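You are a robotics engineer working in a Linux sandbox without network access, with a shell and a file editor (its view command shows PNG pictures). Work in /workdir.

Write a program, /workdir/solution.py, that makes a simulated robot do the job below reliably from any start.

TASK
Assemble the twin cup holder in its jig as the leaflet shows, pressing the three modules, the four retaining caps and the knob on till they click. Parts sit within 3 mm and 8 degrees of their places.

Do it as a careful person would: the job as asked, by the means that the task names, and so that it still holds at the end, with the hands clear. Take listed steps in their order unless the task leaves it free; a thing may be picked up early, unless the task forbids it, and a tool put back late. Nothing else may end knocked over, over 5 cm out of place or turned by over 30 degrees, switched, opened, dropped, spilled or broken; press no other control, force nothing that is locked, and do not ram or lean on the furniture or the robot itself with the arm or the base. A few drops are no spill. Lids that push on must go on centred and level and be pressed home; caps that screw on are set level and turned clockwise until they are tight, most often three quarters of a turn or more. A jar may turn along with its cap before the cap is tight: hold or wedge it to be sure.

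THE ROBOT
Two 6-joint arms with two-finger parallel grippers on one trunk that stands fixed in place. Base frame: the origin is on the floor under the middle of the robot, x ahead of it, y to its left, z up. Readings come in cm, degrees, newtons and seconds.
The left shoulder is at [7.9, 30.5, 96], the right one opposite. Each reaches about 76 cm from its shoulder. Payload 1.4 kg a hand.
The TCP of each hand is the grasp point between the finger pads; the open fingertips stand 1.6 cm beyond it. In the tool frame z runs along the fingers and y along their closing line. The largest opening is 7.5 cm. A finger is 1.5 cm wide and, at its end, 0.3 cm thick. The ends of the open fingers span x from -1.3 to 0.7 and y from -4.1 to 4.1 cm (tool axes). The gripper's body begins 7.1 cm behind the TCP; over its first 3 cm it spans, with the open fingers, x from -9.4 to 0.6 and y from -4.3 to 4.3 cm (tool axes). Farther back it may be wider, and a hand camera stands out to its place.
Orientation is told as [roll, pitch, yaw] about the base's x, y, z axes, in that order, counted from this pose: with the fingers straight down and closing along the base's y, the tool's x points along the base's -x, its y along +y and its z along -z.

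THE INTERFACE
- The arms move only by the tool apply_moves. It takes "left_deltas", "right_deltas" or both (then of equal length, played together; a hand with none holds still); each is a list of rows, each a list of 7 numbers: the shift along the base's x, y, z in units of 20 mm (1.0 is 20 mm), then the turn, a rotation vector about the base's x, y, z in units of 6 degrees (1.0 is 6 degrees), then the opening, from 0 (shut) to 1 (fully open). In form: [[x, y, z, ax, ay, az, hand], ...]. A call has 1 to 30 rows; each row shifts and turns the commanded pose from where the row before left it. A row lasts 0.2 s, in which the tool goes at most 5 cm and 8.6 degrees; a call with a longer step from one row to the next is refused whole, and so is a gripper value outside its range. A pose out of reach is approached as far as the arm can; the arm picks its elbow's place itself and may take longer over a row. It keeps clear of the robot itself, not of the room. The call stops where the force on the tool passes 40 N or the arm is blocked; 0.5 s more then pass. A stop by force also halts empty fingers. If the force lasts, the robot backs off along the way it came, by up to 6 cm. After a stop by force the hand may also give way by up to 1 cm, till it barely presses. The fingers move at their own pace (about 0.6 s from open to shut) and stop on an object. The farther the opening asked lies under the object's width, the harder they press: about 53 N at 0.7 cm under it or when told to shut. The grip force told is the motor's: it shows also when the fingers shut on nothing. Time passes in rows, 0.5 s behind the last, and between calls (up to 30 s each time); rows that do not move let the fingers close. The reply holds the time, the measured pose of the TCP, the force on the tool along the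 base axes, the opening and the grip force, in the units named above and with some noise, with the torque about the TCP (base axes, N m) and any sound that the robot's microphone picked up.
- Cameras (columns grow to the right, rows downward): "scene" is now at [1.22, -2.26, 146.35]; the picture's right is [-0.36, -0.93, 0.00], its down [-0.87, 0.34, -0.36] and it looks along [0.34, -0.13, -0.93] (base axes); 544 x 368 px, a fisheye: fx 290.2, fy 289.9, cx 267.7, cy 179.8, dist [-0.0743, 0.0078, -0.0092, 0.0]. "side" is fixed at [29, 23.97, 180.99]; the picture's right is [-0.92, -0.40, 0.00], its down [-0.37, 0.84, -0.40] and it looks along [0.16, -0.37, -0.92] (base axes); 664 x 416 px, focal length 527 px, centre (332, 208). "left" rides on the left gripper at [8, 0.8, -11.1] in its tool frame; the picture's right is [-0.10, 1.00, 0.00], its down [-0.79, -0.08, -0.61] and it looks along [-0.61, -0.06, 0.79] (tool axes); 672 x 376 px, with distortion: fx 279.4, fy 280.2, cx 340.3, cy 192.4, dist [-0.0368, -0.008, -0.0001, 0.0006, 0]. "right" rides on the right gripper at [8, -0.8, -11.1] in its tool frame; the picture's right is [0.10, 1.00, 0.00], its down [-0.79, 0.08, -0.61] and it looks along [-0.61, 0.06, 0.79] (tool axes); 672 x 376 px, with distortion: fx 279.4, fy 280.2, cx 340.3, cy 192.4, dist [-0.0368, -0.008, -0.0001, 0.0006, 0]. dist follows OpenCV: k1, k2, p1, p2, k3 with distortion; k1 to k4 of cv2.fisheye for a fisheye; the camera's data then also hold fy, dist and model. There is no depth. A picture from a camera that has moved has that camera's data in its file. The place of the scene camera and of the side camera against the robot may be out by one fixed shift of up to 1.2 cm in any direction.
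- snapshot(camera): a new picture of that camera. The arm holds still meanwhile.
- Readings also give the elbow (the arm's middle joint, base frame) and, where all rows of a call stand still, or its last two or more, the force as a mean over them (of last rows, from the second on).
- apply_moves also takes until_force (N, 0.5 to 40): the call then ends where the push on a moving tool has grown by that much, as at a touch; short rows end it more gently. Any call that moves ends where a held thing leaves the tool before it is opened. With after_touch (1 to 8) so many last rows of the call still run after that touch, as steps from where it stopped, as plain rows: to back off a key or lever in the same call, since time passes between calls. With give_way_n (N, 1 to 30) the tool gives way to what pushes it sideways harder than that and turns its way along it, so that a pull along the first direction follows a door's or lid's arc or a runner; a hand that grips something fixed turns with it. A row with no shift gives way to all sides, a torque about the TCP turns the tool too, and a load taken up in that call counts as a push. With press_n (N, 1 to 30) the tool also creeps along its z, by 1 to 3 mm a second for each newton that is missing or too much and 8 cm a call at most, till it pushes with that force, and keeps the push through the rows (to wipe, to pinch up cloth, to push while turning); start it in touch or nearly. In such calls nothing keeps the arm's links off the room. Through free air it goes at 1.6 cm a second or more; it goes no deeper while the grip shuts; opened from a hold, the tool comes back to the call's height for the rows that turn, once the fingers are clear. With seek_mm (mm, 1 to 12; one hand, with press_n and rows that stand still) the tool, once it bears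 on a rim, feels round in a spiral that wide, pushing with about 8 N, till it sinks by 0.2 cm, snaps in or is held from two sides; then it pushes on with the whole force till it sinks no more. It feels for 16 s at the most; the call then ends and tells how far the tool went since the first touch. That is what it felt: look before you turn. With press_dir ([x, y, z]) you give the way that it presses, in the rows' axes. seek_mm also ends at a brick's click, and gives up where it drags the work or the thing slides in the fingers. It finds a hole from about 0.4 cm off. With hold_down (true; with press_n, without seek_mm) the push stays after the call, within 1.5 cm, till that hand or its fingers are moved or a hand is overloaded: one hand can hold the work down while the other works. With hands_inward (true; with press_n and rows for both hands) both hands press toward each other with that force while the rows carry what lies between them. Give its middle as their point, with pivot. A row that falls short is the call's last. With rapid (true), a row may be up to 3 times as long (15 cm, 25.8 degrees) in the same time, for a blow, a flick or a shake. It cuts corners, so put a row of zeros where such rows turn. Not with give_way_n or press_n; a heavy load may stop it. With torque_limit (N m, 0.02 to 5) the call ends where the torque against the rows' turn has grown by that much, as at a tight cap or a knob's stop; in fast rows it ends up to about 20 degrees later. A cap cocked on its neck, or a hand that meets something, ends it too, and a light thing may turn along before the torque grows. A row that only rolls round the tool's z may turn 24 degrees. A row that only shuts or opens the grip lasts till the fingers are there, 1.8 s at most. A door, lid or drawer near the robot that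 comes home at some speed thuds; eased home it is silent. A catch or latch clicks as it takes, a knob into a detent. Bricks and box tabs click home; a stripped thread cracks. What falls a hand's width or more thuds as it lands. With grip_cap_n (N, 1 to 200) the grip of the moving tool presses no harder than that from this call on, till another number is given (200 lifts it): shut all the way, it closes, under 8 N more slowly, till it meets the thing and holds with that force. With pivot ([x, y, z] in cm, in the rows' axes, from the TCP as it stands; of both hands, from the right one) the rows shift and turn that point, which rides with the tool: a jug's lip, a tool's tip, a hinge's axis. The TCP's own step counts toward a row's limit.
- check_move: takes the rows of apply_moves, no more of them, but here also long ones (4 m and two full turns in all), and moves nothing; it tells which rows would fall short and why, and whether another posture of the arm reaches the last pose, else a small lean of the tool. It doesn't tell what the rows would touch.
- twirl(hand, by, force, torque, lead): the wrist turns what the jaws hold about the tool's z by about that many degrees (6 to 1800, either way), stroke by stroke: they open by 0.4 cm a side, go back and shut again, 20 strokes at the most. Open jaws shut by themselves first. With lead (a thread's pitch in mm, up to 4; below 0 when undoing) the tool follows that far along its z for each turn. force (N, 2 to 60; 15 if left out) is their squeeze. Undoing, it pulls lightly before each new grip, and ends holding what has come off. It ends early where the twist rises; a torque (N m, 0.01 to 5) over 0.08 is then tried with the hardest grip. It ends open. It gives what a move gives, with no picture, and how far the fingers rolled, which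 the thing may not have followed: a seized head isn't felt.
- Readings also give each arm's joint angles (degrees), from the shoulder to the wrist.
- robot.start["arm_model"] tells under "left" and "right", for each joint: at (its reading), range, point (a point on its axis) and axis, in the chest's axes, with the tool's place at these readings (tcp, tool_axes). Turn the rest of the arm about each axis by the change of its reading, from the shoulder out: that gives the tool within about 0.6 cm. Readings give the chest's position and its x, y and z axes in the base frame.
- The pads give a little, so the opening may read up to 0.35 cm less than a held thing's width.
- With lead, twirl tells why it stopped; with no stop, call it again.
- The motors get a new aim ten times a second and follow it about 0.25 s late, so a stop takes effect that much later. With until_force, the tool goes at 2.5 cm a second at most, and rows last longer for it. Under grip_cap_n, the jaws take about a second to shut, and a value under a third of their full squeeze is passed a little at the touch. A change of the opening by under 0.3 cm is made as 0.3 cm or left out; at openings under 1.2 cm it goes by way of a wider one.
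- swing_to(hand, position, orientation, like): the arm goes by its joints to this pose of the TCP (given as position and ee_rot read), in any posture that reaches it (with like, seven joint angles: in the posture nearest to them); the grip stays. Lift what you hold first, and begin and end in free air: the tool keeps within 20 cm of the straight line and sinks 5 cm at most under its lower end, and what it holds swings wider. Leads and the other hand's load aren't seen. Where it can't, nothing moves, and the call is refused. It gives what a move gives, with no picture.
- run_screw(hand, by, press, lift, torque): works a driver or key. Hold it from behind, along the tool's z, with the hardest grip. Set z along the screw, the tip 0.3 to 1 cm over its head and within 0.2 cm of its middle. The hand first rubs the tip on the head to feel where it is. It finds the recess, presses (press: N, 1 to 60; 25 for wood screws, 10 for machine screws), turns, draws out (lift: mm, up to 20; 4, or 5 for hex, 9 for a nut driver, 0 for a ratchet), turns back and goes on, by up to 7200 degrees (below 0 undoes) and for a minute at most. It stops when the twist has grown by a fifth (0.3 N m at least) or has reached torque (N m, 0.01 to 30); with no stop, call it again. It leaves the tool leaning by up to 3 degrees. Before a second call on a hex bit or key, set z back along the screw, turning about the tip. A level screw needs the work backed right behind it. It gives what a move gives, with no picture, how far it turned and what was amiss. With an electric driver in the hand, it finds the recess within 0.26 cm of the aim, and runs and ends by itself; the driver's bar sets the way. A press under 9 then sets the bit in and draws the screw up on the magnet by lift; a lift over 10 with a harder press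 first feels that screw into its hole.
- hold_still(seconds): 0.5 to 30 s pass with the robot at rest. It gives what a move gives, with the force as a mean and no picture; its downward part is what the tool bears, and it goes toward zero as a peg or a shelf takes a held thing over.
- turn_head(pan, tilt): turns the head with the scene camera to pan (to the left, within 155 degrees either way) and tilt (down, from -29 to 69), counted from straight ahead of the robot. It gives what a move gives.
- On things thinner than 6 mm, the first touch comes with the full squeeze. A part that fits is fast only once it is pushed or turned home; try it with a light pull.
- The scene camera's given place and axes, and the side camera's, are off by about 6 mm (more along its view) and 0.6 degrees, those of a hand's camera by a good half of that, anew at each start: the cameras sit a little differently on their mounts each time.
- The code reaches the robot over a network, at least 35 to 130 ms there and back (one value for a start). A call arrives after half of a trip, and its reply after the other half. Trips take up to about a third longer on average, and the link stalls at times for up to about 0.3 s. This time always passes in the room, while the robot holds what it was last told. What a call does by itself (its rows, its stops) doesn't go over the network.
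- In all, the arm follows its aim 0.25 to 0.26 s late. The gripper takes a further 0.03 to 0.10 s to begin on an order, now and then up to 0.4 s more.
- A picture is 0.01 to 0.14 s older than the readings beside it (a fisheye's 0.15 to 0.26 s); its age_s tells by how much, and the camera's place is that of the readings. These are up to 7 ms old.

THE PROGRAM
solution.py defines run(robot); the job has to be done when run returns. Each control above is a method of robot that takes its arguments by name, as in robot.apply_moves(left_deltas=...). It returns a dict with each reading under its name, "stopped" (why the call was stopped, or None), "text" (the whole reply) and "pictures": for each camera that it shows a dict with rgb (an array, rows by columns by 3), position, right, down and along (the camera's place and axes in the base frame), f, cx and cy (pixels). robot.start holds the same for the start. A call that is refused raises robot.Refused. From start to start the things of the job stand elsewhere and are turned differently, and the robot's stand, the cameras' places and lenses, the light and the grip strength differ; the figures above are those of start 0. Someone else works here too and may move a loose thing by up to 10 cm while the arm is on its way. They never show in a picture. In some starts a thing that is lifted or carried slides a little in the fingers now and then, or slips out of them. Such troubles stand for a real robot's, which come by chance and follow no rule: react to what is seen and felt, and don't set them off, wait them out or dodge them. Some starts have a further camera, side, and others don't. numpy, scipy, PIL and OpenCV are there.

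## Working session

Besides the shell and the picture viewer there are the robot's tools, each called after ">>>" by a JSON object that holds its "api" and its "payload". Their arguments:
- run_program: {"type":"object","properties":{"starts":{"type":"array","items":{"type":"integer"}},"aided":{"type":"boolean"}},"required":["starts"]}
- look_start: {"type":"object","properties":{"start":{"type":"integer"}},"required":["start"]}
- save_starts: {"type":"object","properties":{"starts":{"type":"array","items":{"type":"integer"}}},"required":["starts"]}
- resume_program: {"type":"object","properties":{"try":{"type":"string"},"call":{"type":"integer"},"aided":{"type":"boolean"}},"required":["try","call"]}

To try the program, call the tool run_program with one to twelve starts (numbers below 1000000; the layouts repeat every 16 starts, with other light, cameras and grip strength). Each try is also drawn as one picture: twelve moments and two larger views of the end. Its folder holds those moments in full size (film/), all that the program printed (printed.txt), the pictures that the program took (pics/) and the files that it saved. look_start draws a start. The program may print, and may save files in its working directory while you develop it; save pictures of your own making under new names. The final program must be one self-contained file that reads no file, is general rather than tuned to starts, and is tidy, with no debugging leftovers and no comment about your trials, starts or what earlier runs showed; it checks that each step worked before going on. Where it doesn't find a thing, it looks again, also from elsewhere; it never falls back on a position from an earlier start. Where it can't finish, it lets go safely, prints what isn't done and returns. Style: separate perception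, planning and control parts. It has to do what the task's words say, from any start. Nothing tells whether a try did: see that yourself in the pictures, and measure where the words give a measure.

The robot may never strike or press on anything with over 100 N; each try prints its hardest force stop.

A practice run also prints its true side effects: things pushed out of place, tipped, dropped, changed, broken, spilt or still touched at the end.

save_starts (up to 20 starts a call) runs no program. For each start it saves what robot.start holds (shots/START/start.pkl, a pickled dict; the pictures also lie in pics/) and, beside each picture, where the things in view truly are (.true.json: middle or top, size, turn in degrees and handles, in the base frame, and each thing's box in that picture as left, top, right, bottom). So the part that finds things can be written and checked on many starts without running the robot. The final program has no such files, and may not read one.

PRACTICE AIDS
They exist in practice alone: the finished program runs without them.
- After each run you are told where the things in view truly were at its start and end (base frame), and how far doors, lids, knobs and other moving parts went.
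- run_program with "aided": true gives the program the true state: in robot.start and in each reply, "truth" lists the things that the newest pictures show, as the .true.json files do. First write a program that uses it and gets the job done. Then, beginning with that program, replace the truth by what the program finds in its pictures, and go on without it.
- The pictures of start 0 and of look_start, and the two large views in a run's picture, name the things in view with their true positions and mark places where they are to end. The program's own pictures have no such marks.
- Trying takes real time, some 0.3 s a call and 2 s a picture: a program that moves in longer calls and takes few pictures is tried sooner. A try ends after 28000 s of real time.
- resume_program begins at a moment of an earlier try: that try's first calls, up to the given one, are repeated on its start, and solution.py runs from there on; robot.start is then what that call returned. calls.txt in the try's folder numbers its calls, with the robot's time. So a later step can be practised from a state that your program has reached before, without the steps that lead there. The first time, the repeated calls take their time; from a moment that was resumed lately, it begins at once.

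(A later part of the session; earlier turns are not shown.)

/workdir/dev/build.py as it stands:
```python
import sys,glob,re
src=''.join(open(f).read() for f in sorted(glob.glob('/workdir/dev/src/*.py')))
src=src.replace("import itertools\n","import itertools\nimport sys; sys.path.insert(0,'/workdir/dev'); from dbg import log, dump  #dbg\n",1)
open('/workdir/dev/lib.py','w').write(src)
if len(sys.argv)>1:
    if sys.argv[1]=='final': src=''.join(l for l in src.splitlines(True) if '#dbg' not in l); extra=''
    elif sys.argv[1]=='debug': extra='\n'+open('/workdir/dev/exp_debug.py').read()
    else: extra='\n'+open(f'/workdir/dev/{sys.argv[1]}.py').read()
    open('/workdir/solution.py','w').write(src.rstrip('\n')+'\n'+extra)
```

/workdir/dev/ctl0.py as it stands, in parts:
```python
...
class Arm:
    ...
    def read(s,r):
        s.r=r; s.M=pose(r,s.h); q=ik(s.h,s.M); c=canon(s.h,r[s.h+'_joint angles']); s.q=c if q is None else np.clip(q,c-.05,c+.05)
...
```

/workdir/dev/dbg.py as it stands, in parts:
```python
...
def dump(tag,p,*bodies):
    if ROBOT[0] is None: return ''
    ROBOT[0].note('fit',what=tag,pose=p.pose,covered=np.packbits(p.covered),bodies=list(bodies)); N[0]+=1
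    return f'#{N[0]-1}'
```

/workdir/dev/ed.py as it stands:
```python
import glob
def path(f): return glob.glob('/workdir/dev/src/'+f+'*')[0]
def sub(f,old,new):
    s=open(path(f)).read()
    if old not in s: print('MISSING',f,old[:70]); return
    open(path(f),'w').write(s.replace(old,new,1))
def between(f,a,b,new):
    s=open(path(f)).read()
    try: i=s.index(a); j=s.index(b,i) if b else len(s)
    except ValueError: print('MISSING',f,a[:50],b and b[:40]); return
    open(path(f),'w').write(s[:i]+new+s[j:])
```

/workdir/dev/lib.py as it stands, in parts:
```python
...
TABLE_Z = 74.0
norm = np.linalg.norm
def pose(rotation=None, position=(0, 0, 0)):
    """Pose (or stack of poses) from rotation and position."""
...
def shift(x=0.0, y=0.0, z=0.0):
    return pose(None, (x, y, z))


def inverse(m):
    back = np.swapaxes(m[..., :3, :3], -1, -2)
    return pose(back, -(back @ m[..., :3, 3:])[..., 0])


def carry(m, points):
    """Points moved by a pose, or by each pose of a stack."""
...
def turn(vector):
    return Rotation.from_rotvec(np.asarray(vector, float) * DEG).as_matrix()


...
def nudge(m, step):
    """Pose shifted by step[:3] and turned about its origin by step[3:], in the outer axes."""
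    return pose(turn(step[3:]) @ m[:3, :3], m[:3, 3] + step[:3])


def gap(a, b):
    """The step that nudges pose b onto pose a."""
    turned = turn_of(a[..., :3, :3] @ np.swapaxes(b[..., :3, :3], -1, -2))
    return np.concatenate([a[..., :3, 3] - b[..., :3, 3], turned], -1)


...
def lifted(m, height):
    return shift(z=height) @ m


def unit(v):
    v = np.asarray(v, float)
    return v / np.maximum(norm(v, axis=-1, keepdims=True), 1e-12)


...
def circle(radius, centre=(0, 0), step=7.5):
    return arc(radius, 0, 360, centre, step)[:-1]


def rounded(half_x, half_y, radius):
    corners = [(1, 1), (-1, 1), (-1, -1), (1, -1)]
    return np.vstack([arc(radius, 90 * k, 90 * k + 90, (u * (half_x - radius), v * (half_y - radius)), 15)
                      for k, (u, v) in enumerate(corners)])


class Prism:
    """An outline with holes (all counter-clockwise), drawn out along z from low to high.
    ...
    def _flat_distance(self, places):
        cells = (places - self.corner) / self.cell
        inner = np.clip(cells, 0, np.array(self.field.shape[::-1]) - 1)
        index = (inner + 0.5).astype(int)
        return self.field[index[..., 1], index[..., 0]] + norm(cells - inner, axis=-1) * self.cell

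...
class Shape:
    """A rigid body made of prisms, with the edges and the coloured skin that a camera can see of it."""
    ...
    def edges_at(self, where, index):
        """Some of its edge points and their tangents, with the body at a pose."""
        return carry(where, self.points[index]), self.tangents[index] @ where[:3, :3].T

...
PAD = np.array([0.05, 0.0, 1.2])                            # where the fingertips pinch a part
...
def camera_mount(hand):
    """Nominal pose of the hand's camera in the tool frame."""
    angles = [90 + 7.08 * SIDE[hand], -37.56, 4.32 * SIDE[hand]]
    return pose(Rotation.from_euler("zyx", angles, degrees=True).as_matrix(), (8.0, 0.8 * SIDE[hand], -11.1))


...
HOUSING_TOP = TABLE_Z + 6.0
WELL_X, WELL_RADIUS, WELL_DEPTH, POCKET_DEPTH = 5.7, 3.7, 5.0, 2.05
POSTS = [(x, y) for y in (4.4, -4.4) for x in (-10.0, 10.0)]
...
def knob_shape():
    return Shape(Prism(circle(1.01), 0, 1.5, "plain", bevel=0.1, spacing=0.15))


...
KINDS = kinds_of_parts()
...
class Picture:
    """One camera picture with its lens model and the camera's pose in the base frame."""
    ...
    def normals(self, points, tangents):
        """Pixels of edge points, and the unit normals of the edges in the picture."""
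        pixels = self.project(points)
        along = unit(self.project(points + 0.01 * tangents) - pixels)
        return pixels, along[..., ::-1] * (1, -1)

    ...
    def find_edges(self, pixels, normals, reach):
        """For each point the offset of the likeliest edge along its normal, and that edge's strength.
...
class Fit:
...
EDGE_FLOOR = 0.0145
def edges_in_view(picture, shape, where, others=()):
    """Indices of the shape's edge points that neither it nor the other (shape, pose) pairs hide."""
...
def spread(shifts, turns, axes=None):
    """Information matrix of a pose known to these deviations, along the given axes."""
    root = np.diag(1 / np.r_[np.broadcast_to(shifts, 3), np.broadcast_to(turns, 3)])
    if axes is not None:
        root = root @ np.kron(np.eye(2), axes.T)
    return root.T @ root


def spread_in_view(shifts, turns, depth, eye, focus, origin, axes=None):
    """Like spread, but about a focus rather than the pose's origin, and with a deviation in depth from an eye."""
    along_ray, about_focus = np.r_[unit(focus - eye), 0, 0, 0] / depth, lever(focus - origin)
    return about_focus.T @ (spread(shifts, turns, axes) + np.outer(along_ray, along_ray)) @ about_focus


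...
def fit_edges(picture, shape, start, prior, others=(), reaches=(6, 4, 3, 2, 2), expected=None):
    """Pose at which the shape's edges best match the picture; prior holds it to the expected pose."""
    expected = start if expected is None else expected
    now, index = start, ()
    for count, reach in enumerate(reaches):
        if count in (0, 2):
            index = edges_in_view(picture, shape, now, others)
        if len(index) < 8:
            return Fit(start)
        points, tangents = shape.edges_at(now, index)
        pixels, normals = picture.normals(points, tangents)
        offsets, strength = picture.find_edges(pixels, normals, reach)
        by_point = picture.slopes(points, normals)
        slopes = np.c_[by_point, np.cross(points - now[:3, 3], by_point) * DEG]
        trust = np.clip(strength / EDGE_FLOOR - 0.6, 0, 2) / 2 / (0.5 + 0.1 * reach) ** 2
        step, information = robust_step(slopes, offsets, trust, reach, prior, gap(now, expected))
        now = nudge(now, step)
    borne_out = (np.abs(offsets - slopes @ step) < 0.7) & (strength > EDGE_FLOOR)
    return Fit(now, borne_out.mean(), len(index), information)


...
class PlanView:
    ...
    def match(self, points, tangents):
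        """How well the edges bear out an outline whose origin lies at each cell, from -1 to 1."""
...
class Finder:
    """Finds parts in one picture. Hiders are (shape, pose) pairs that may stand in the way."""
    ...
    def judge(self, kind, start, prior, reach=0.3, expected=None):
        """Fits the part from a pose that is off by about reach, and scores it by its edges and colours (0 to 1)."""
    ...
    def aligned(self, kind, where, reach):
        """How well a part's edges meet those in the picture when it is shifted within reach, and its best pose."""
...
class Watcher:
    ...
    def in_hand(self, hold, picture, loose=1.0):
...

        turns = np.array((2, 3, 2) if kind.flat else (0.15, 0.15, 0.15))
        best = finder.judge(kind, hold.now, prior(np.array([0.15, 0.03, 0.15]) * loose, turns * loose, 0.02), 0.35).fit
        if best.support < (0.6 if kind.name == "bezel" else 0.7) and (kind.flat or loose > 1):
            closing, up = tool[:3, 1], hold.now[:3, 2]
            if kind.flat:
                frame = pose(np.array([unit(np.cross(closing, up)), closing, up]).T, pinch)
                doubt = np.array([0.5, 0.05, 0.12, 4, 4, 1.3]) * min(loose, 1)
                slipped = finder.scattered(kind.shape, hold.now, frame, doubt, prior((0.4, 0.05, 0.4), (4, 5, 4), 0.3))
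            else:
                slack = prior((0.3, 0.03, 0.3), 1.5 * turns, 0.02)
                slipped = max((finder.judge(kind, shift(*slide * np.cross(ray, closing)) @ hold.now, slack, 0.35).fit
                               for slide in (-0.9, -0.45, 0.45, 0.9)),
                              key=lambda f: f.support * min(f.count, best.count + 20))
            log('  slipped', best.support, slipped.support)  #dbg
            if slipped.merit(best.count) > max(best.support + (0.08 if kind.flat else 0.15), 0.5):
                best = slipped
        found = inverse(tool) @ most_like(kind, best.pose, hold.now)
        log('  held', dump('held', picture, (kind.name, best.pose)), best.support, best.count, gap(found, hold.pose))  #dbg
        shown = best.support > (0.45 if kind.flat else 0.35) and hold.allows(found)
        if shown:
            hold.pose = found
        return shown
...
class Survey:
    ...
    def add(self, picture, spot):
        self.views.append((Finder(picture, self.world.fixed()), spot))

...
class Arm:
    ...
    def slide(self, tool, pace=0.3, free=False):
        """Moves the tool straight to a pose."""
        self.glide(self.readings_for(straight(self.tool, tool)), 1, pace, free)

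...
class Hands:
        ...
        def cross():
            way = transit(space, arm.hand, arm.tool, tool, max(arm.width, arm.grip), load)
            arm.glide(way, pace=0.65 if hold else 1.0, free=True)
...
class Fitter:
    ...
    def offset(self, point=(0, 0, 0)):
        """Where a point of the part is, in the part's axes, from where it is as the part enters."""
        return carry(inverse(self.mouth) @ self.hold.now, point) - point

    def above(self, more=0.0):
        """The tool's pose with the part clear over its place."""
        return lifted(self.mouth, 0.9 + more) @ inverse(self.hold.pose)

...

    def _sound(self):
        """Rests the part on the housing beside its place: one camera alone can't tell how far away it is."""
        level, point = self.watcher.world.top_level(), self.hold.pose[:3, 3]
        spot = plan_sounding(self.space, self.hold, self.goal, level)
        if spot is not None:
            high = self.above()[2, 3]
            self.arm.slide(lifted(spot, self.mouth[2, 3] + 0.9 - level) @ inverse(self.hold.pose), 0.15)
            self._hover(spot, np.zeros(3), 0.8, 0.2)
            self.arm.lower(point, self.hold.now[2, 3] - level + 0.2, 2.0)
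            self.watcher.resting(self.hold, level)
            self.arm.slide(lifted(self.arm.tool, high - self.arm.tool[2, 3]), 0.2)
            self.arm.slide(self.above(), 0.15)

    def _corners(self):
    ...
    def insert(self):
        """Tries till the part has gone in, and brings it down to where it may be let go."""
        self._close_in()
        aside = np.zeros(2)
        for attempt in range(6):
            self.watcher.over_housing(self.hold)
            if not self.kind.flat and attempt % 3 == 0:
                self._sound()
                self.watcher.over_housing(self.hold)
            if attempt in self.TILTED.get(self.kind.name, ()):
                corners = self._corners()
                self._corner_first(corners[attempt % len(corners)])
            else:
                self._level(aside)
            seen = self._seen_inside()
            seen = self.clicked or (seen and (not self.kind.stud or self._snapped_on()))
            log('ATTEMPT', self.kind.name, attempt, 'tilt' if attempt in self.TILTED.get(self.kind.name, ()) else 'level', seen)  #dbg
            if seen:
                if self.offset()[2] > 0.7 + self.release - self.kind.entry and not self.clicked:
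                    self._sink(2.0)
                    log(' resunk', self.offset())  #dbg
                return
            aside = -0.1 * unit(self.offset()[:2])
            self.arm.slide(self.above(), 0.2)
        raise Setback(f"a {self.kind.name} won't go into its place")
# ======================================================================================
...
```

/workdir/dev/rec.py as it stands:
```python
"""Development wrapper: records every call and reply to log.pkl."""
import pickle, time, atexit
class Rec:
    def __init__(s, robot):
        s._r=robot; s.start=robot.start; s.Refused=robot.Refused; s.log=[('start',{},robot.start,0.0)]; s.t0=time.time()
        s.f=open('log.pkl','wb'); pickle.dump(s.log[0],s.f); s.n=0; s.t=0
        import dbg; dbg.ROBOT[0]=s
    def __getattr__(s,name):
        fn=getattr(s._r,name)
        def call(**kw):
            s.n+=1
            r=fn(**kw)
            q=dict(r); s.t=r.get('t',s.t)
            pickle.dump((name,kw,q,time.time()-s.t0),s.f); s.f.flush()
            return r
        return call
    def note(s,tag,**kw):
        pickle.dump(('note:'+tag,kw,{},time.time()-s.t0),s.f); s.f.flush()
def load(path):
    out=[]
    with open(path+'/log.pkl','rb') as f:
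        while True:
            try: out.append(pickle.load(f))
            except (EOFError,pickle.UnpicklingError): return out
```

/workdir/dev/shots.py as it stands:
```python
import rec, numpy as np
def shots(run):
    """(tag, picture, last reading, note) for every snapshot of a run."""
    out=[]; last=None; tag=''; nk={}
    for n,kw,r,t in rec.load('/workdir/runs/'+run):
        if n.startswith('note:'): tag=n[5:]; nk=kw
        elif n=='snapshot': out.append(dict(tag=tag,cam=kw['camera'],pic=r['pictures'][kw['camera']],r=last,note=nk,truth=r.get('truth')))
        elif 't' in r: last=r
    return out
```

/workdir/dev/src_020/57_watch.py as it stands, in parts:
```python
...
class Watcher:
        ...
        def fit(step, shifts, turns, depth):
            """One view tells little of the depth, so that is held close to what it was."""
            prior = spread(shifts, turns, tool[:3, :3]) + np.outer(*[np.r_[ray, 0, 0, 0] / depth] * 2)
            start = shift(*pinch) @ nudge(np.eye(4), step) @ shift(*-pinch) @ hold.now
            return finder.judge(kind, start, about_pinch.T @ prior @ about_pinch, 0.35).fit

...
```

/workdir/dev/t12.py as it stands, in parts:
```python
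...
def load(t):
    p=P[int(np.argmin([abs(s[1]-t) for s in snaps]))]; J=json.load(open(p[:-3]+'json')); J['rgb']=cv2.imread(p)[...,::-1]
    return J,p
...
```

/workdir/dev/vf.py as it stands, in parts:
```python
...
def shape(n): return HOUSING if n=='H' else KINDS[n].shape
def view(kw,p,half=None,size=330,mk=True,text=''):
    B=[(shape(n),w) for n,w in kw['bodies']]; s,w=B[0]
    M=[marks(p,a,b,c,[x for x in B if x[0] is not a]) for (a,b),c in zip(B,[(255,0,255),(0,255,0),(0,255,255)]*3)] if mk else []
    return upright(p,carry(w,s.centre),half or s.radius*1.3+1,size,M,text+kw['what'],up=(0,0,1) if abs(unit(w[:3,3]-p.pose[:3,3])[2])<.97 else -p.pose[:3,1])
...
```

View /tmp/a.png

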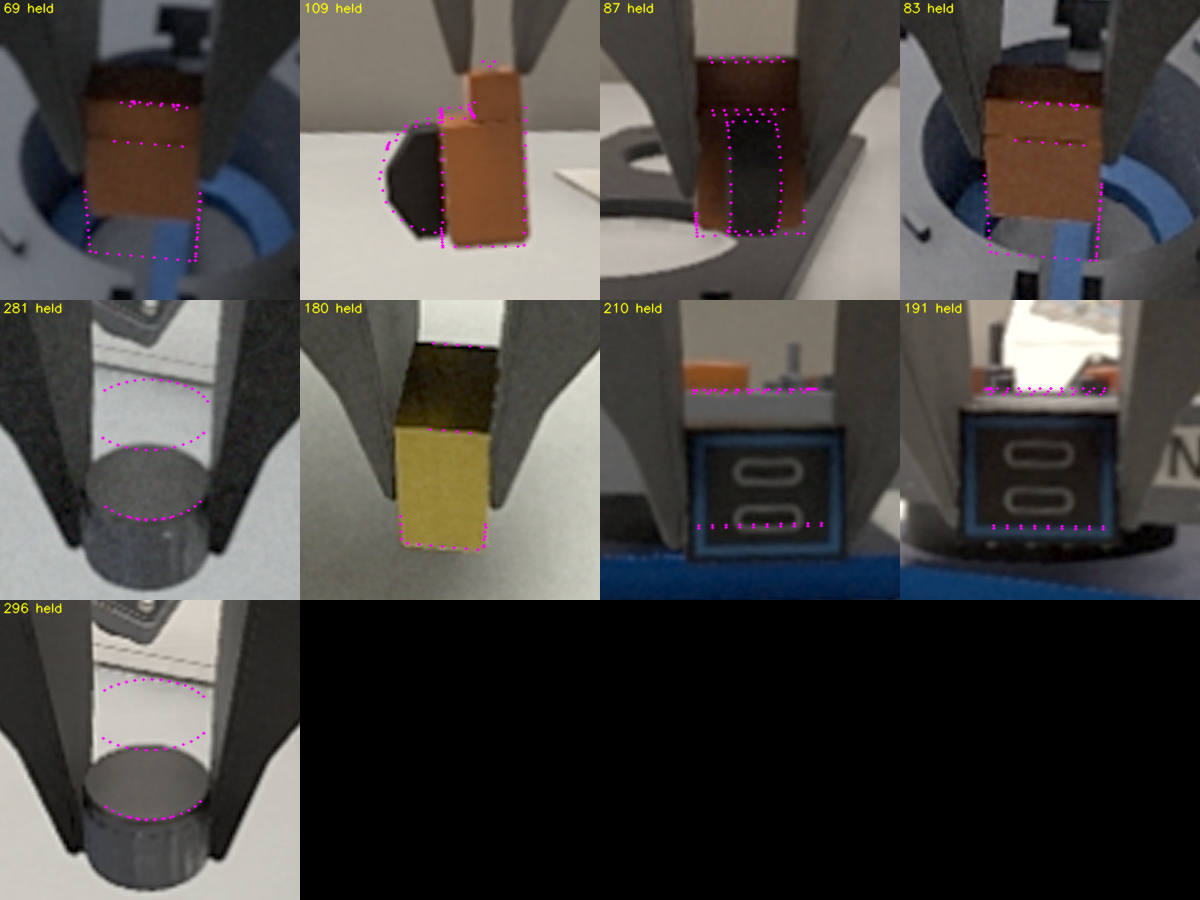

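```bash
cd /workdir/dev; cat > t22.py <<'E'
"""collect held pictures (first two looks of each hold) of small parts"""
from dv import *
import glob,re
out=[]
for d in sorted(glob.glob('/workdir/runs/02[5-8]_start*')+glob.glob('/workdir/runs/030_start*')):
    try: L=open(d+'/out.txt').read().split('\n'); R=rec.load(d)
    except Exception as e: continue
    F=[]; last=None
    for n,kw,r,t in R:
        if n=='snapshot': last=(kw['camera'],r['pictures'][kw['camera']])
        if n=='note:fit': F.append((kw,last))
    seq=[]
    for l in L+['0  grip ']:
        if re.match(r'\d+  grip ',l):
            if len(seq)>=2 and seq[0]<len(F) and seq[1]<len(F):
                (k0,l0),(k1,l1)=F[seq[0]],F[seq[1]]
                name=k0['bodies'][0][0]
                if not KINDS[name].flat:
                    start=k1['pose']@inverse(k0['pose'])@k0['bodies'][0][1]
                    out.append(dict(id=f"{d.split('/')[-1]}:{seq[1]}",name=name,hand=l1[0],data=l1[1],pose=k1['pose'],covered=k1['covered'],start=start,found=k1['bodies'][0][1]))
            seq=[]
        m=re.match(r'\d+   held #(\d+)',l)
        if m: seq.append(int(m.group(1)))
    del R,F
pickle.dump(out,open('/tmp/held.pkl','wb'))
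from collections import Counter; print(Counter(o['name'] for o in out))
E
time python t22.py; ls -la /tmp/held.pkl; df -h /tmp | tail -1
```

```text
Counter({'grip finger': 235, 'cap': 151, 'knob': 45, 'charger': 38, 'dimmer': 37, 'lamp': 37})
-rw-r--r-- 1 agent agent 429402525 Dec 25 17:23 /tmp/held.pkl
/dev/vda        252G   15G   68G  18% /
real	0m9.247s
user	0m3.498s
sys	0m1.902s
```

```bash
cd /workdir/dev; cat > t23.py <<'E'
from dv import *
D=pickle.load(open('/tmp/held.pkl','rb'))
def pic(o):
    p=Picture(o['data'],o['pose']); p.covered=np.unpackbits(o['covered'])[:p.covered.size].reshape(p.covered.shape); return p
if __name__=='__main__':
  for name,rs,hs in (('knob',(1.0,1.02,1.04,1.06),(1.45,1.5,1.55,1.6)),('cap',(.77,.79,.81,.83),(1.15,1.2,1.25,1.3))):
    V=[(pic(o),o['start']) for o in D if o['name']==name][::1 if name=='knob' else 3]
    for r in rs:
        row=[]
        for h in hs:
            sh=Shape(Prism(circle(r),0,h,'plain',bevel=.1,spacing=.15)); s=[]
            for p,w in V:
                pr=spread_in_view(.2,.2,.02,p.pose[:3,3],carry(w,(0,0,.8)),w[:3,3])
                s.append(fit_edges(p,sh,w,pr,(),(5,3,2,2)).support)
            row.append(f'{np.mean(s):.2f}/{np.percentile(s,10):.2f}')
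        print(name,r,row)
E
python t23.py
```

```text
knob 1.0 ['0.64/0.53', '0.70/0.58', '0.76/0.61', '0.78/0.64']
knob 1.02 ['0.68/0.55', '0.71/0.59', '0.74/0.59', '0.74/0.56']
knob 1.04 ['0.70/0.49', '0.67/0.53', '0.66/0.52', '0.63/0.48']
knob 1.06 ['0.71/0.51', '0.63/0.45', '0.59/0.42', '0.63/0.49']
cap 0.77 ['0.82/0.68', '0.85/0.72', '0.79/0.67', '0.70/0.55']
cap 0.79 ['0.92/0.79', '0.91/0.77', '0.76/0.56', '0.68/0.50']
cap 0.81 ['0.93/0.81', '0.84/0.67', '0.67/0.44', '0.62/0.43']
cap 0.83 ['0.83/0.68', '0.70/0.57', '0.60/0.36', '0.60/0.39']
```

```bash
cd /workdir/dev; python - <<'E'
import json,glob
seen=set()
for f in glob.glob('/workdir/shots/*/pics/*.true.json')[:40]:
    j=json.load(open(f))
    T=j if isinstance(j,list) else next(v for v in j.values() if isinstance(v,list))
    for t in T:
        n=str(t.get('name',t))
        if ('knob' in n or 'cap' in n) and (n,str(t.get('size'))) not in seen and len(seen)<8: seen.add((n,str(t.get('size')))); print({k:v for k,v in t.items() if k!='box'})
E
cat > t24.py <<'E'
from t23 import *
V=[(pic(o),o['start']) for o in D if o['name']=='knob']
def ev(sh):
    s=[]
    for p,w in V:
        pr=spread_in_view(.2,.2,.02,p.pose[:3,3],carry(w,(0,0,.8)),w[:3,3])
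        s.append(fit_edges(p,sh,w,pr,(),(5,3,2,2)).support)
    return f'{np.mean(s):.2f}/{np.percentile(s,10):.2f}/{np.min(s):.2f}'
for r in (.96,.98,1.0,1.01):
    print(r,[ev(Shape(Prism(circle(r),0,h,'plain',bevel=.1,spacing=.15))) for h in (1.5,1.55,1.6,1.65,1.7)])
E
python t24.py
```

```text
{'name': 'silver dimmer knob', 'centre': [70.2, -29.6, 74.7], 'size': [2.1, 2.1, 1.5], 'yaw': 156.0, 'tilt': 0, 'foot_top_z': [74.0, 75.5]}
{'name': 'white retaining cap', 'centre': [35.2, -4.0, 74.6], 'size': [1.6, 1.6, 1.2], 'yaw': 125.0, 'tilt': 0, 'foot_top_z': [74.0, 75.2]}
0.96 ['0.56/0.38/0.32', '0.63/0.41/0.33', '0.66/0.44/0.33', '0.65/0.49/0.26', '0.65/0.54/0.23']
0.98 ['0.63/0.43/0.33', '0.69/0.46/0.31', '0.75/0.49/0.41', '0.75/0.56/0.47', '0.74/0.52/0.47']
1.0 ['0.70/0.58/0.51', '0.76/0.61/0.56', '0.78/0.64/0.43', '0.73/0.42/0.33', '0.72/0.44/0.24']
1.01 ['0.70/0.57/0.34', '0.76/0.64/0.62', '0.78/0.65/0.41', '0.71/0.42/0.27', '0.70/0.44/0.33']
```

```bash
cd /workdir/dev; python - <<'E'
from ed import *
sub('30','Prism(circle(1.01), 0, 1.5,','Prism(circle(1.01), 0, 1.55,')
E
python build.py debug; cat > t25.py <<'E'
from t23 import *
from multiprocessing import Pool
def work(k):
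    o=D[k]; p=pic(o); kind=KINDS[o['name']]; f=Finder(p,[])
    tool=p.pose@inverse(camera_mount(o['hand'])); pinch=carry(tool,PAD); ray=unit(pinch-f.eye); way=np.cross(ray,tool[:3,1])
    true=o['found'] if o['id'] in('027_start97:87','028_start112:180') else o['start']
    rng=np.random.default_rng(k); res=[]
    for s in (0,rng.choice([-1,1])*rng.uniform(.35,.6),rng.choice([-1,1])*rng.uniform(.6,1.0)):
        now=shift(*s*way)@true
        def prior(sh,tu): return spread_in_view(sh,tu,.02,f.eye,pinch,now[:3,3],tool[:3,:3])
        S=[f.judge(kind,now,prior(np.array([.15,.03,.15])*1.5,.225),.35)]
        if S[0].fit.support<.7: S+=[f.judge(kind,shift(*d*way)@now,prior((.3,.03,.3),.225),.35) for d in(-.9,-.45,.45,.9)]
        rows=[]
        for x in S:
            i=edges_in_view(p,kind.shape,x.fit.pose); loose=0
            if len(i)>7:
                off,st=p.find_edges(*p.normals(*kind.shape.edges_at(x.fit.pose,i)),2); loose=((np.abs(off)<1.3)&(st>EDGE_FLOOR)).mean()
            rows.append((x.fit.support,x.fit.count,x.score,loose,norm(gap(x.fit.pose,true)[:3])))
        res.append((o['id'],o['name'],s,np.array(rows)))
    return res
if __name__=='__main__':
    with Pool(2) as P: R=sum(P.map(work,range(len(D)),8),[])
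    pickle.dump(R,open('/tmp/slip.pkl','wb'))
E
time python t25.py; cat > t26.py <<'E'
import pickle,numpy as np
from collections import Counter
R=pickle.load(open('/tmp/slip.pkl','rb'))
def merit(r,c): return r[0]*min(1,r[1]/(0.7*c+1))
def old(S):
    b=S[0]
    if len(S)==1: return b
    s=max(S[1:],key=lambda r:r[0]*min(r[1],b[1]+20))
    return s if merit(s,b[1])>max(b[0]+.15,.5) else b
def mk(col,margin,floor,sm=None):
    def f(S):
        b=S[0]
        if len(S)==1: return b
        v=(lambda r:r[col]*min(1,r[1]/(.7*b[1]+1))) if col<5 else (lambda r:r[2]*r[3]/max(r[0],.1)*min(1,r[1]/(.7*b[1]+1)))
        s=max(S[1:],key=lambda r:v(r)*min(r[1],b[1]+20))
        return s if v(s)>v(b)+margin and merit(s,b[1])>floor and (sm is None or s[0]>b[0]+sm) else b
    return f
rules={'old':old}
for col in (2,3,5):
    for m in (.1,.15,.2,.25):
        for fl in (.5,.6): rules[f'{col} {m} {fl}']=mk(col,m,fl)
rules['2 .15 .5 .15']=mk(2,.15,.5,.15); rules['2 .1 .5 .15']=mk(2,.1,.5,.15)
for n,f in rules.items():
    fp=[(i,k) for i,k,s,S in R if s==0 and f(S)[4]>.3 and f(S) is not S[0] and S[0][4]<.3]
    miss=Counter(k for i,k,s,S in R if s!=0 and f(S)[4]>.3)
    print(n,'false',len(fp),dict(Counter(k for i,k in fp)),'miss',sum(miss.values()),'of',sum(s!=0 for i,k,s,S in R),dict(miss) if n in('old','2 0.15 0.5') else '')
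E
python t26.py
```

```text
old false 3 {'grip finger': 3} miss 133 of 1086 {'grip finger': 109, 'cap': 13, 'knob': 6, 'charger': 3, 'lamp': 2}
2 0.1 0.5 false 4 {'grip finger': 4} miss 191 of 1086 
2 0.1 0.6 false 4 {'grip finger': 4} miss 218 of 1086 
2 0.15 0.5 false 0 {} miss 240 of 1086 {'grip finger': 191, 'cap': 26, 'charger': 11, 'knob': 8, 'lamp': 4}
2 0.15 0.6 false 0 {} miss 261 of 1086 
2 0.2 0.5 false 0 {} miss 291 of 1086 
2 0.2 0.6 false 0 {} miss 308 of 1086 
2 0.25 0.5 false 0 {} miss 351 of 1086 
2 0.25 0.6 false 0 {} miss 364 of 1086 
3 0.1 0.5 false 0 {} miss 112 of 1086 
3 0.1 0.6 false 0 {} miss 153 of 1086 
3 0.15 0.5 false 0 {} miss 117 of 1086 
3 0.15 0.6 false 0 {} miss 158 of 1086 
3 0.2 0.5 false 0 {} miss 152 of 1086 
3 0.2 0.6 false 0 {} miss 187 of 1086 
3 0.25 0.5 false 0 {} miss 198 of 1086 
3 0.25 0.6 false 0 {} miss 229 of 1086 
5 0.1 0.5 false 0 {} miss 191 of 1086 
5 0.1 0.6 false 0 {} miss 228 of 1086 
5 0.15 0.5 false 0 {} miss 225 of 1086 
5 0.15 0.6 false 0 {} miss 258 of 1086 
5 0.2 0.5 false 0 {} miss 266 of 1086 
5 0.2 0.6 false 0 {} miss 296 of 1086 
5 0.25 0.5 false 0 {} miss 317 of 1086 
5 0.25 0.6 false 0 {} miss 345 of 1086 
2 .15 .5 .15 false 0 {} miss 258 of 1086 
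2 .1 .5 .15 false 3 {'grip finger': 3} miss 219 of 1086 
real	0m44.433s
user	1m25.982s
sys	0m0.298s
```

```bash
cd /workdir/dev; grep -n "\.merit(" src/* | cut -c1-150; python - <<'E'
from ed import *
between('40','    information: np.ndarray = None\n','EDGE_FLOOR = ','''    information: np.ndarray = None
    likeness: float = 0.0       # share that it bears out at least roughly

    def fullness(self, count):
        """Less than 1 if far fewer edges than that count are in view."""
        return min(1.0, self.count / (0.7 * count + 1))


''') if False else None
E
cat ed.py
```

```text
src/47_finding.py:199:                    for move in moves(np.array(chosen))), key=lambda fit: fit.merit(len(index)))
src/57_watch.py:102:            if slipped.merit(best.count) > max(best.support + (0.08 if kind.flat else 0.15), 0.5):
import glob
def path(f): return glob.glob('/workdir/dev/src/'+f+'*')[0]
def sub(f,old,new):
    s=open(path(f)).read()
    if old not in s: print('MISSING',f,old[:70]); return
    open(path(f),'w').write(s.replace(old,new,1))
def between(f,a,b,new):
    s=open(path(f)).read()
    try: i=s.index(a); j=s.index(b,i) if b else len(s)
    except ValueError: print('MISSING',f,a[:50],b and b[:40]); return
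    open(path(f),'w').write(s[:i]+new+s[j:])
```

```bash
cd /workdir/dev; python - <<'E'
from ed import *
between('40','    information: np.ndarray = None\n','EDGE_FLOOR = ','''    information: np.ndarray = None
    likeness: float = 0.0       # share that it bears out at least roughly

    def fullness(self, count):
        """1, or less if far fewer edges than that count are in view."""
        return min(1.0, self.count / (0.7 * count + 1))

    def merit(self, count):
        return self.support * self.fullness(count)


''')
between('40','    borne_out = (np.abs',None,'''    misses = np.where(strength > EDGE_FLOOR, np.abs(offsets - slopes @ step), np.inf)
    return Fit(now, (misses < 0.7).mean(), len(index), information, (misses < 1.3).mean())

''')
sub('57','''prior((0.4, 0.05, 0.4), (4, 5, 4), 0.3))
''','''prior((0.4, 0.05, 0.4), (4, 5, 4), 0.3))
                better = slipped.merit(best.count) > best.support + 0.08
''')
sub('57','''key=lambda f: f.support * min(f.count, best.count + 20))
''','''key=lambda f: f.likeness * min(f.count, best.count + 20))
                better = slipped.likeness * slipped.fullness(best.count) > best.likeness + 0.12
''')
sub('57','if slipped.merit(best.count) > max(best.support + (0.08 if kind.flat else 0.15), 0.5):','if better and slipped.merit(best.count) > 0.5:')
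sub('57',"log('  slipped', best.support, slipped.support)","log('  slipped', best.support, slipped.support, best.likeness, slipped.likeness)")
# lifting clear
sub('80','''    def _sound(self):''','''    def _back_up(self):
        """Lifts the part straight up and brings it over its place: the arm sags on its way, and a post could catch it."""
        high = self.above(1.2)
        self.arm.slide(lifted(self.arm.tool, high[2, 3] - self.arm.tool[2, 3]), 0.2)
        self.arm.slide(high, 0.2)
        self.arm.slide(self.above(), 0.2)

    def _sound(self):''')
sub('80','''            high = self.above()[2, 3]
''','')
sub('80','''            self.arm.slide(lifted(self.arm.tool, high - self.arm.tool[2, 3]), 0.2)
            self.arm.slide(self.above(), 0.15)
''','''            self._back_up()
''')
sub('80','''            aside = -0.1 * unit(self.offset()[:2])
            self.arm.slide(self.above(), 0.2)
''','''            aside = -0.1 * unit(self.offset()[:2])
            self._back_up()
''')
E
tail -c 300 src/41* 2>/dev/null; tail -5 src/40*; head -4 src/45*; python build.py debug
sed -i 's/rows.append((x.fit.support,x.fit.count,x.score,loose,/rows.append((x.fit.support,x.fit.count,x.score,x.fit.likeness,/' t25.py; python t25.py; sed -i 's/for m in (.1,.15,.2,.25)/for m in (.08,.12,.16)/; s/for col in (2,3,5)/for col in (3,)/' t26.py; python t26.py; python vf.py 027_start92:454,458,462,474+027_start98:363,367,381,389 12 1 400
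```

```text
        step, information = robust_step(slopes, offsets, trust, reach, prior, gap(now, expected))
        now = nudge(now, step)
    misses = np.where(strength > EDGE_FLOOR, np.abs(offsets - slopes @ step), np.inf)
    return Fit(now, (misses < 0.7).mean(), len(index), information, (misses < 1.3).mean())

# ======================================================================================
# Perception: searching for outlines
# ======================================================================================

old false 3 {'grip finger': 3} miss 133 of 1086 {'grip finger': 109, 'cap': 13, 'knob': 6, 'charger': 3, 'lamp': 2}
3 0.08 0.5 false 0 {} miss 107 of 1086 
3 0.08 0.6 false 0 {} miss 147 of 1086 
3 0.12 0.5 false 0 {} miss 111 of 1086 
3 0.12 0.6 false 0 {} miss 151 of 1086 
3 0.16 0.5 false 0 {} miss 123 of 1086 
3 0.16 0.6 false 0 {} miss 163 of 1086 
2 .15 .5 .15 false 0 {} miss 258 of 1086 
2 .1 .5 .15 false 3 {'grip finger': 3} miss 219 of 1086 
```

View /tmp/a.png

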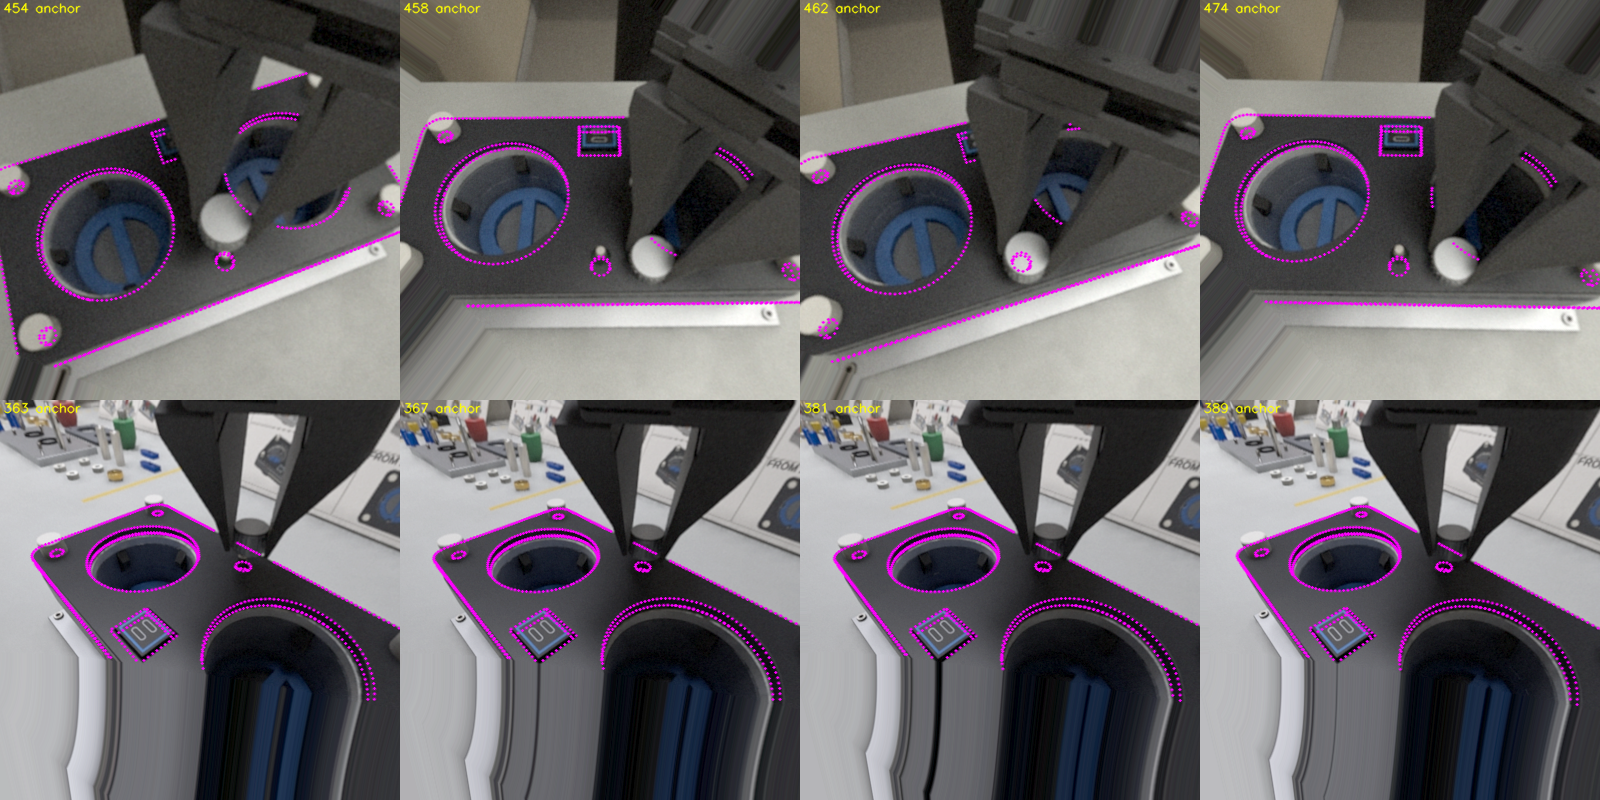

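```bash
cd /workdir/dev; printf '\n' >> src/40_edges.py; tail -c 120 src/40_edges.py | cat -A | tail -4; sed -n 1,42p src/55*; grep -n "state_" dbg.py *.py | head -3; cat > t27.py <<'E'
"""collect bezel anchors taken with a cap or the knob in hand"""
from dv import *
import glob,re
out=[]
for d in sorted(glob.glob('/workdir/runs/02[78]_start*')+glob.glob('/workdir/runs/030_start*')):
    L=open(d+'/out.txt').read().split('\n'); R=rec.load(d)
    F=[]; last=None
    for n,kw,r,t in R:
        if n=='snapshot': last=(kw['camera'],r['pictures'][kw['camera']])
        if n=='note:fit': F.append((kw,last))
    caps=[]; lastheld=None; k=0
    for l in L:
        m=re.match(r'\d+   held #(\d+)',l)
        if m: lastheld=F[int(m.group(1))][0]['bodies'][0][1]
        if 'DONE cap' in l: caps=caps+[lastheld[:3,3]]; k=0
        m=re.match(r'\d+   anchor #(\d+) (\S+) (\d+) \[(.*)\]',l)
        if m:
            i=int(m.group(1)); kw,la=F[i]
            if kw['bodies'][0][0]=='bezel' and i+1<len(F) and F[i+1][0]['what']=='held':
                k+=1
                if k>(6 if len(caps)==4 else 2): continue
                fit=kw['bodies'][0][1]; g=np.array(list(map(float,m.group(4).split()))); truth=nudge(fit,-g)
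                local=[carry(inverse(truth),c)[:2] for c in caps]
                places=tuple(sorted({int(np.argmin([norm(c-np.array(p)) for p in POSTS])) for c in local}))
                h=F[i+1][0]
                out.append(dict(id=f"{d.split('/')[-1]}:{i}",hand=la[0],data=la[1],pose=kw['pose'],covered=kw['covered'],truth=truth,fit=fit,support=float(m.group(2)),caps=places,name=h['bodies'][0][0],held=kw['pose']@inverse(h['pose'])@h['bodies'][0][1]))
pickle.dump(out,open('/tmp/anch.pkl','wb'))
from collections import Counter; print(Counter((o['name'],len(o['caps'])) for o in out))
E
python t27.py; grep -n "def housing_shape" -A30 src/30* | cut -c1-150
```

```text
 - slopes @ step), np.inf)$
    return Fit(now, (misses < 0.7).mean(), len(index), information, (misses < 1.3).mean())$
$
$
# ======================================================================================
# Perception: what is known of the job
# ======================================================================================

@dataclass(eq=False)
class Part:
    kind: Kind
    pose: np.ndarray
    certainty: float = 0.0  # how sure it is which way round it lies, from 0 to 1
    place: int = None       # the index of its place in the housing, once it is there
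    setbacks: int = 0
    stuck: bool = False     # whether it sits in its place but has to come out again

    @property
    def middle(self):
        return carry(self.pose, self.kind.shape.centre)

    @property
    def aloft(self):
        """Whether it lies on or in the housing rather than on the table."""
        return carry(self.pose, self.kind.shape.vertices)[:, 2].min() > TABLE_Z + 0.6


class World:
    """The housing's pose and the parts found so far."""

    def __init__(self, housing):
        self.housing, self.parts = housing, []
        self.failures = []      # (hand, tool pose) pairs from which something went wrong
        self.phantoms = []      # places where a part was thought to lie, but wasn't found

    def bodies(self, without=None):
        return [(HOUSING, self.housing)] + [(p.kind.shape, p.pose) for p in self.parts if p is not without]

    def fitted(self, without=None):
        """The parts in the housing that may hide some of its top face."""
        return [(p.kind.shape, p.pose) for p in self.parts
                if p.place is not None and p is not without and p.kind.name != "mat"]

    def fixed(self):
        return [(HOUSING, self.housing), *self.fitted()]

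exp_debug.py:9:    pickle.dump(S,open(f'state_{robot.n}.pkl','wb'))
hd.py:14:            F=F or fits(name); kw,p=F[int(w[2][1:])]; W,C=state(f'{name}/state_{cur}.pkl'); tool=p.pose@inverse(C[hand].camera())
mk_cover.py:6:    run=d.split('/')[-1]; states=sorted((int(f.split('_')[-1][:-4]),f) for f in glob.glob(d+'/state_*.pkl'))
Counter({('knob', 4): 160, ('cap', 0): 58, ('cap', 1): 58, ('cap', 2): 58, ('cap', 3): 58})
34:def housing_shape():
35-    outline = rounded(11.6, 5.9, 1.2)
36-    holes = [well_outline(-1), well_outline(1), rectangle(-0.735, 0.735, -1.035, 1.035),
37-             rectangle(-0.93, 0.93, 3.07, 4.93), rectangle(-1.24, 1.24, -5.04, -2.96)]
38-    wells = [circle(WELL_RADIUS, (x, 0)) for x in (-WELL_X, WELL_X)]
39-    floor = TABLE_Z - HOUSING_TOP
40-    prisms = [Prism(outline, -POCKET_DEPTH, 0, "grey", holes, spacing=0.25),
41-              Prism(outline, -WELL_DEPTH, -POCKET_DEPTH, "grey", wells),
42-              Prism(outline, floor, -WELL_DEPTH, "grey"),
43-              Prism(rectangle(-JIG_PLATE[0], JIG_PLATE[0], -JIG_PLATE[1], JIG_PLATE[1]), floor, floor + 0.3, "grey")]
44-    for place in POSTS:
45-        prisms += [Prism(circle(0.68, place), 0, 0.8, "grey"), Prism(circle(0.3, place), 0.8, 2.5, "grey")]
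46-    for x, angle in itertools.product((-WELL_X, WELL_X), (45, 135, 225, 315)):
47-        prisms.append(Prism(rectangle(4.42, 4.67, -0.35, 0.35), 0, 0.4, "grey", frame=pose(rot(2, angle), (x, 0, 0))))
48-    return Stencil(*prisms)
49-
50-
51-def mat_shape():
52-    half_moon = arc(2.46, -78, 78)
53-    return Shape(Prism(circle(3.55), 0, 0.9, "blue", [half_moon, -half_moon], bevel=0.2))
54-
55-
56-def finger_shape():
57-    body = [(-0.65, 0), (0.65, 0), (0.65, 2.05), (0.15, 2.05), (0.15, 2.86), (-0.65, 2.86)]
58-    return Shape(Prism(body, -0.9, 0.9, "orange", frame=UPRIGHT_PROFILE),
59-                 Prism(circle(0.92, (0.75, 1.03), 30), -0.39, 0.39, "dark", frame=UPRIGHT_PROFILE))
60-
61-
62-def dimmer_shape():
63-    return Shape(Prism(rectangle(-0.9, 0.9, -0.9, 0.9), 0, 2.86, "green", bevel=0.1),
64-                 Prism(circle(0.29), 2.86, 4.55, "plain"))
```

```bash
cd /workdir/dev; python build.py debug; cat > t28.py <<'E'
from dv import *
from functools import cache
from multiprocessing import Pool
D=pickle.load(open('/tmp/anch.pkl','rb'))
def pic(o):
    p=Picture(o['data'],o['pose']); p.covered=np.unpackbits(o['covered'])[:p.covered.size].reshape(p.covered.shape); return p
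B=KINDS['bezel']; bz=B.places[0][2,3]
def capprisms(o):
    return tuple(tuple(POSTS[i]) for i in o['caps'])
class Inner(Shape):
    def seen_edges(self,eye):
        i=super().seen_edges(eye); P=self.points[i]
        outer=(self.prisms[0]._flat_distance(P[:,:2])>-0.3)&((np.abs(P[:,0])>11.0)|(np.abs(P[:,1])>5.5))&(P[:,2]<0.85)
        out=unit(P*(1,1,0)*((np.abs(P)>(10.4,4.7,99))))
        return i[~(outer&(((eye-P)*out).sum(1)>0))]
@cache
def model(v,caps):
    pr=[B.shape.prisms[0]]
    if v!='A': pr+=[Prism(circle(0.79,c),0.8,2.0,'plain',spacing=0.15 if v!='F' else 0.07) for c in caps]
    if v=='C': pr+=[Prism(rounded(11.6,5.9,1.2),TABLE_Z-HOUSING_TOP+.3-bz,-bz,'grey',[circle(WELL_RADIUS,(x,0)) for x in(-WELL_X,WELL_X)],spacing=.4)]
    return (Inner if v in'DF' else Shape)(*pr)
def hiders(o,v): 
    h=[(KINDS[o['name']].shape,o['held'])]
    if v=='A': h+=[(KINDS['cap'].shape,o['truth']@shift(*c,0.8)) for c in capprisms(o)]
    return h
def algo(o,p,f,v,start):
    sh=model(v,capprisms(o)); focus=carry(o['held'],(0,0,.8)); H=hiders(o,v)
    starts=start,f.aligned(B,start,1.0)[1]
    for prior in spread_in_view(.5,.1,.04,p.pose[:3,3],focus,start[:3,3]),spread(.6,1.):
        fit=max((fit_edges(p,sh,s,prior,H) for s in starts),key=lambda x:x.support)
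        if fit.support>.47: break
    return fit
def at(o,w): return carry(w,carry(inverse(o['truth']),o['held'][:3,3]))
def proxy(k):
    o=D[k]; p=pic(o); rng=np.random.default_rng(k); sh=model('B',capprisms(o)); H=hiders(o,'B'); focus=o['held'][:3,3]
    def jit(w,s): return shift(*focus)@pose(turn(rng.normal(0,1,3)*s*3),rng.normal(0,1,3)*s)@shift(*-focus)@w
    S=[o['fit'],o['truth']]+[jit(o['fit'],.3) for _ in range(8)]
    best=max((fit_edges(p,sh,s,spread(1,2),H) for s in S),key=lambda x:x.support)
    for _ in range(4):
        x=fit_edges(p,sh,jit(best.pose,.1),spread(1,2),H,(4,3,2,2,2))
        if x.support>best.support: best=x
    return best
if __name__=='__main__':
    with Pool(2) as P: R=P.map(proxy,range(len(D)),8)
    pickle.dump(R,open('/tmp/proxy.pkl','wb'))
    e=np.array([at(o,o['fit'])-at(o,r.pose) for o,r in zip(D,R)])
    print('support',np.percentile([r.support for r in R],[5,25,50]),'err',np.percentile(norm(e[:,:2],axis=1),[50,75,90,97]),np.percentile(np.abs(e[:,2]),[50,75,90,97]))
E
time python t28.py; cat > t29.py <<'E'
from t28 import *
R=pickle.load(open('/tmp/proxy.pkl','rb')); VS='ABCDF'
def work(k):
    o=D[k]; p=pic(o); f=Finder(p); rng=np.random.default_rng(k+7); focus=o['held'][:3,3]; T=R[k].pose
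    starts=[o['truth'],shift(*focus)@pose(turn(rng.normal(0,.25,3)),rng.normal(0,.17,3))@shift(*-focus)@T]
    out=[]
    for v in VS:
        for s in starts:
            x=algo(o,p,f,v,s); out.append([*(at(o,x.pose)-at(o,T)),norm(gap(x.pose,T)[3:]),x.support,x.count])
    return np.array(out).reshape(len(VS),2,-1)
if __name__=='__main__':
    with Pool(2) as P: E=np.array(P.map(work,range(len(D)),8))
    pickle.dump(E,open('/tmp/E.pkl','wb'))
    for name in('knob','cap'):
        m=np.array([o['name']==name for o in D])
        for j in(0,1):
            for i,v in enumerate(VS):
                e=E[m,i,j]; print(name,j,v,'xy',np.percentile(norm(e[:,:2],axis=1),[50,75,90,97]),'z',np.percentile(np.abs(e[:,2]),[50,90,97]),'rot',np.percentile(e[:,3],[50,90]),'sup',np.percentile(e[:,4],[3,50]))
E
time python t29.py
```

```text
support [0.59 0.68 0.72] err [0.04 0.09 0.14 0.31] [0.03 0.07 0.15 0.32]
knob 0 A xy [0.04 0.07 0.11 0.34] z [0.03 0.09 0.21] rot [0.31 0.8 ] sup [0.5 0.7]
knob 0 B xy [0.02 0.05 0.09 0.34] z [0.02 0.08 0.25] rot [0.22 0.74] sup [0.46 0.68]
knob 0 C xy [0.02 0.04 0.08 0.3 ] z [0.02 0.08 0.18] rot [0.25 0.76] sup [0.42 0.59]
knob 0 D xy [0.03 0.06 0.09 0.16] z [0.02 0.08 0.12] rot [0.25 0.65] sup [0.53 0.71]
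knob 0 F xy [0.04 0.06 0.09 0.14] z [0.02 0.06 0.13] rot [0.24 0.72] sup [0.52 0.74]
knob 1 A xy [0.03 0.05 0.1  0.43] z [0.02 0.08 0.19] rot [0.25 0.48] sup [0.51 0.69]
knob 1 B xy [0.02 0.03 0.06 0.11] z [0.01 0.05 0.09] rot [0.2  0.39] sup [0.54 0.68]
knob 1 C xy [0.02 0.03 0.06 0.14] z [0.02 0.06 0.13] rot [0.2  0.44] sup [0.49 0.61]
knob 1 D xy [0.03 0.05 0.07 0.12] z [0.02 0.06 0.09] rot [0.21 0.4 ] sup [0.52 0.71]
knob 1 F xy [0.04 0.06 0.08 0.12] z [0.02 0.06 0.11] rot [0.2  0.39] sup [0.52 0.74]
cap 0 A xy [0.07 0.11 0.17 0.25] z [0.06 0.19 0.28] rot [0.6  1.31] sup [0.54 0.7 ]
cap 0 B xy [0.06 0.1  0.17 0.24] z [0.05 0.17 0.26] rot [0.58 1.31] sup [0.55 0.69]
cap 0 C xy [0.06 0.1  0.17 0.24] z [0.05 0.19 0.29] rot [0.6  1.31] sup [0.52 0.63]
cap 0 D xy [0.07 0.1  0.18 0.24] z [0.06 0.18 0.28] rot [0.59 1.32] sup [0.56 0.7 ]
cap 0 F xy [0.07 0.1  0.17 0.25] z [0.06 0.17 0.26] rot [0.59 1.32] sup [0.57 0.7 ]
cap 1 A xy [0.03 0.06 0.11 0.29] z [0.04 0.12 0.24] rot [0.29 0.54] sup [0.56 0.72]
cap 1 B xy [0.03 0.05 0.09 0.21] z [0.03 0.1  0.17] rot [0.28 0.51] sup [0.56 0.71]
cap 1 C xy [0.03 0.05 0.1  0.27] z [0.03 0.09 0.19] rot [0.28 0.53] sup [0.53 0.64]
cap 1 D xy [0.04 0.06 0.11 0.2 ] z [0.03 0.09 0.19] rot [0.29 0.53] sup [0.57 0.71]
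cap 1 F xy [0.04 0.06 0.1  0.17] z [0.03 0.09 0.17] rot [0.29 0.51] sup [0.57 0.72]
real	1m10.977s
user	2m16.825s
sys	0m0.335s

real	2m7.565s
user	4m7.567s
sys	0m1.793s
```

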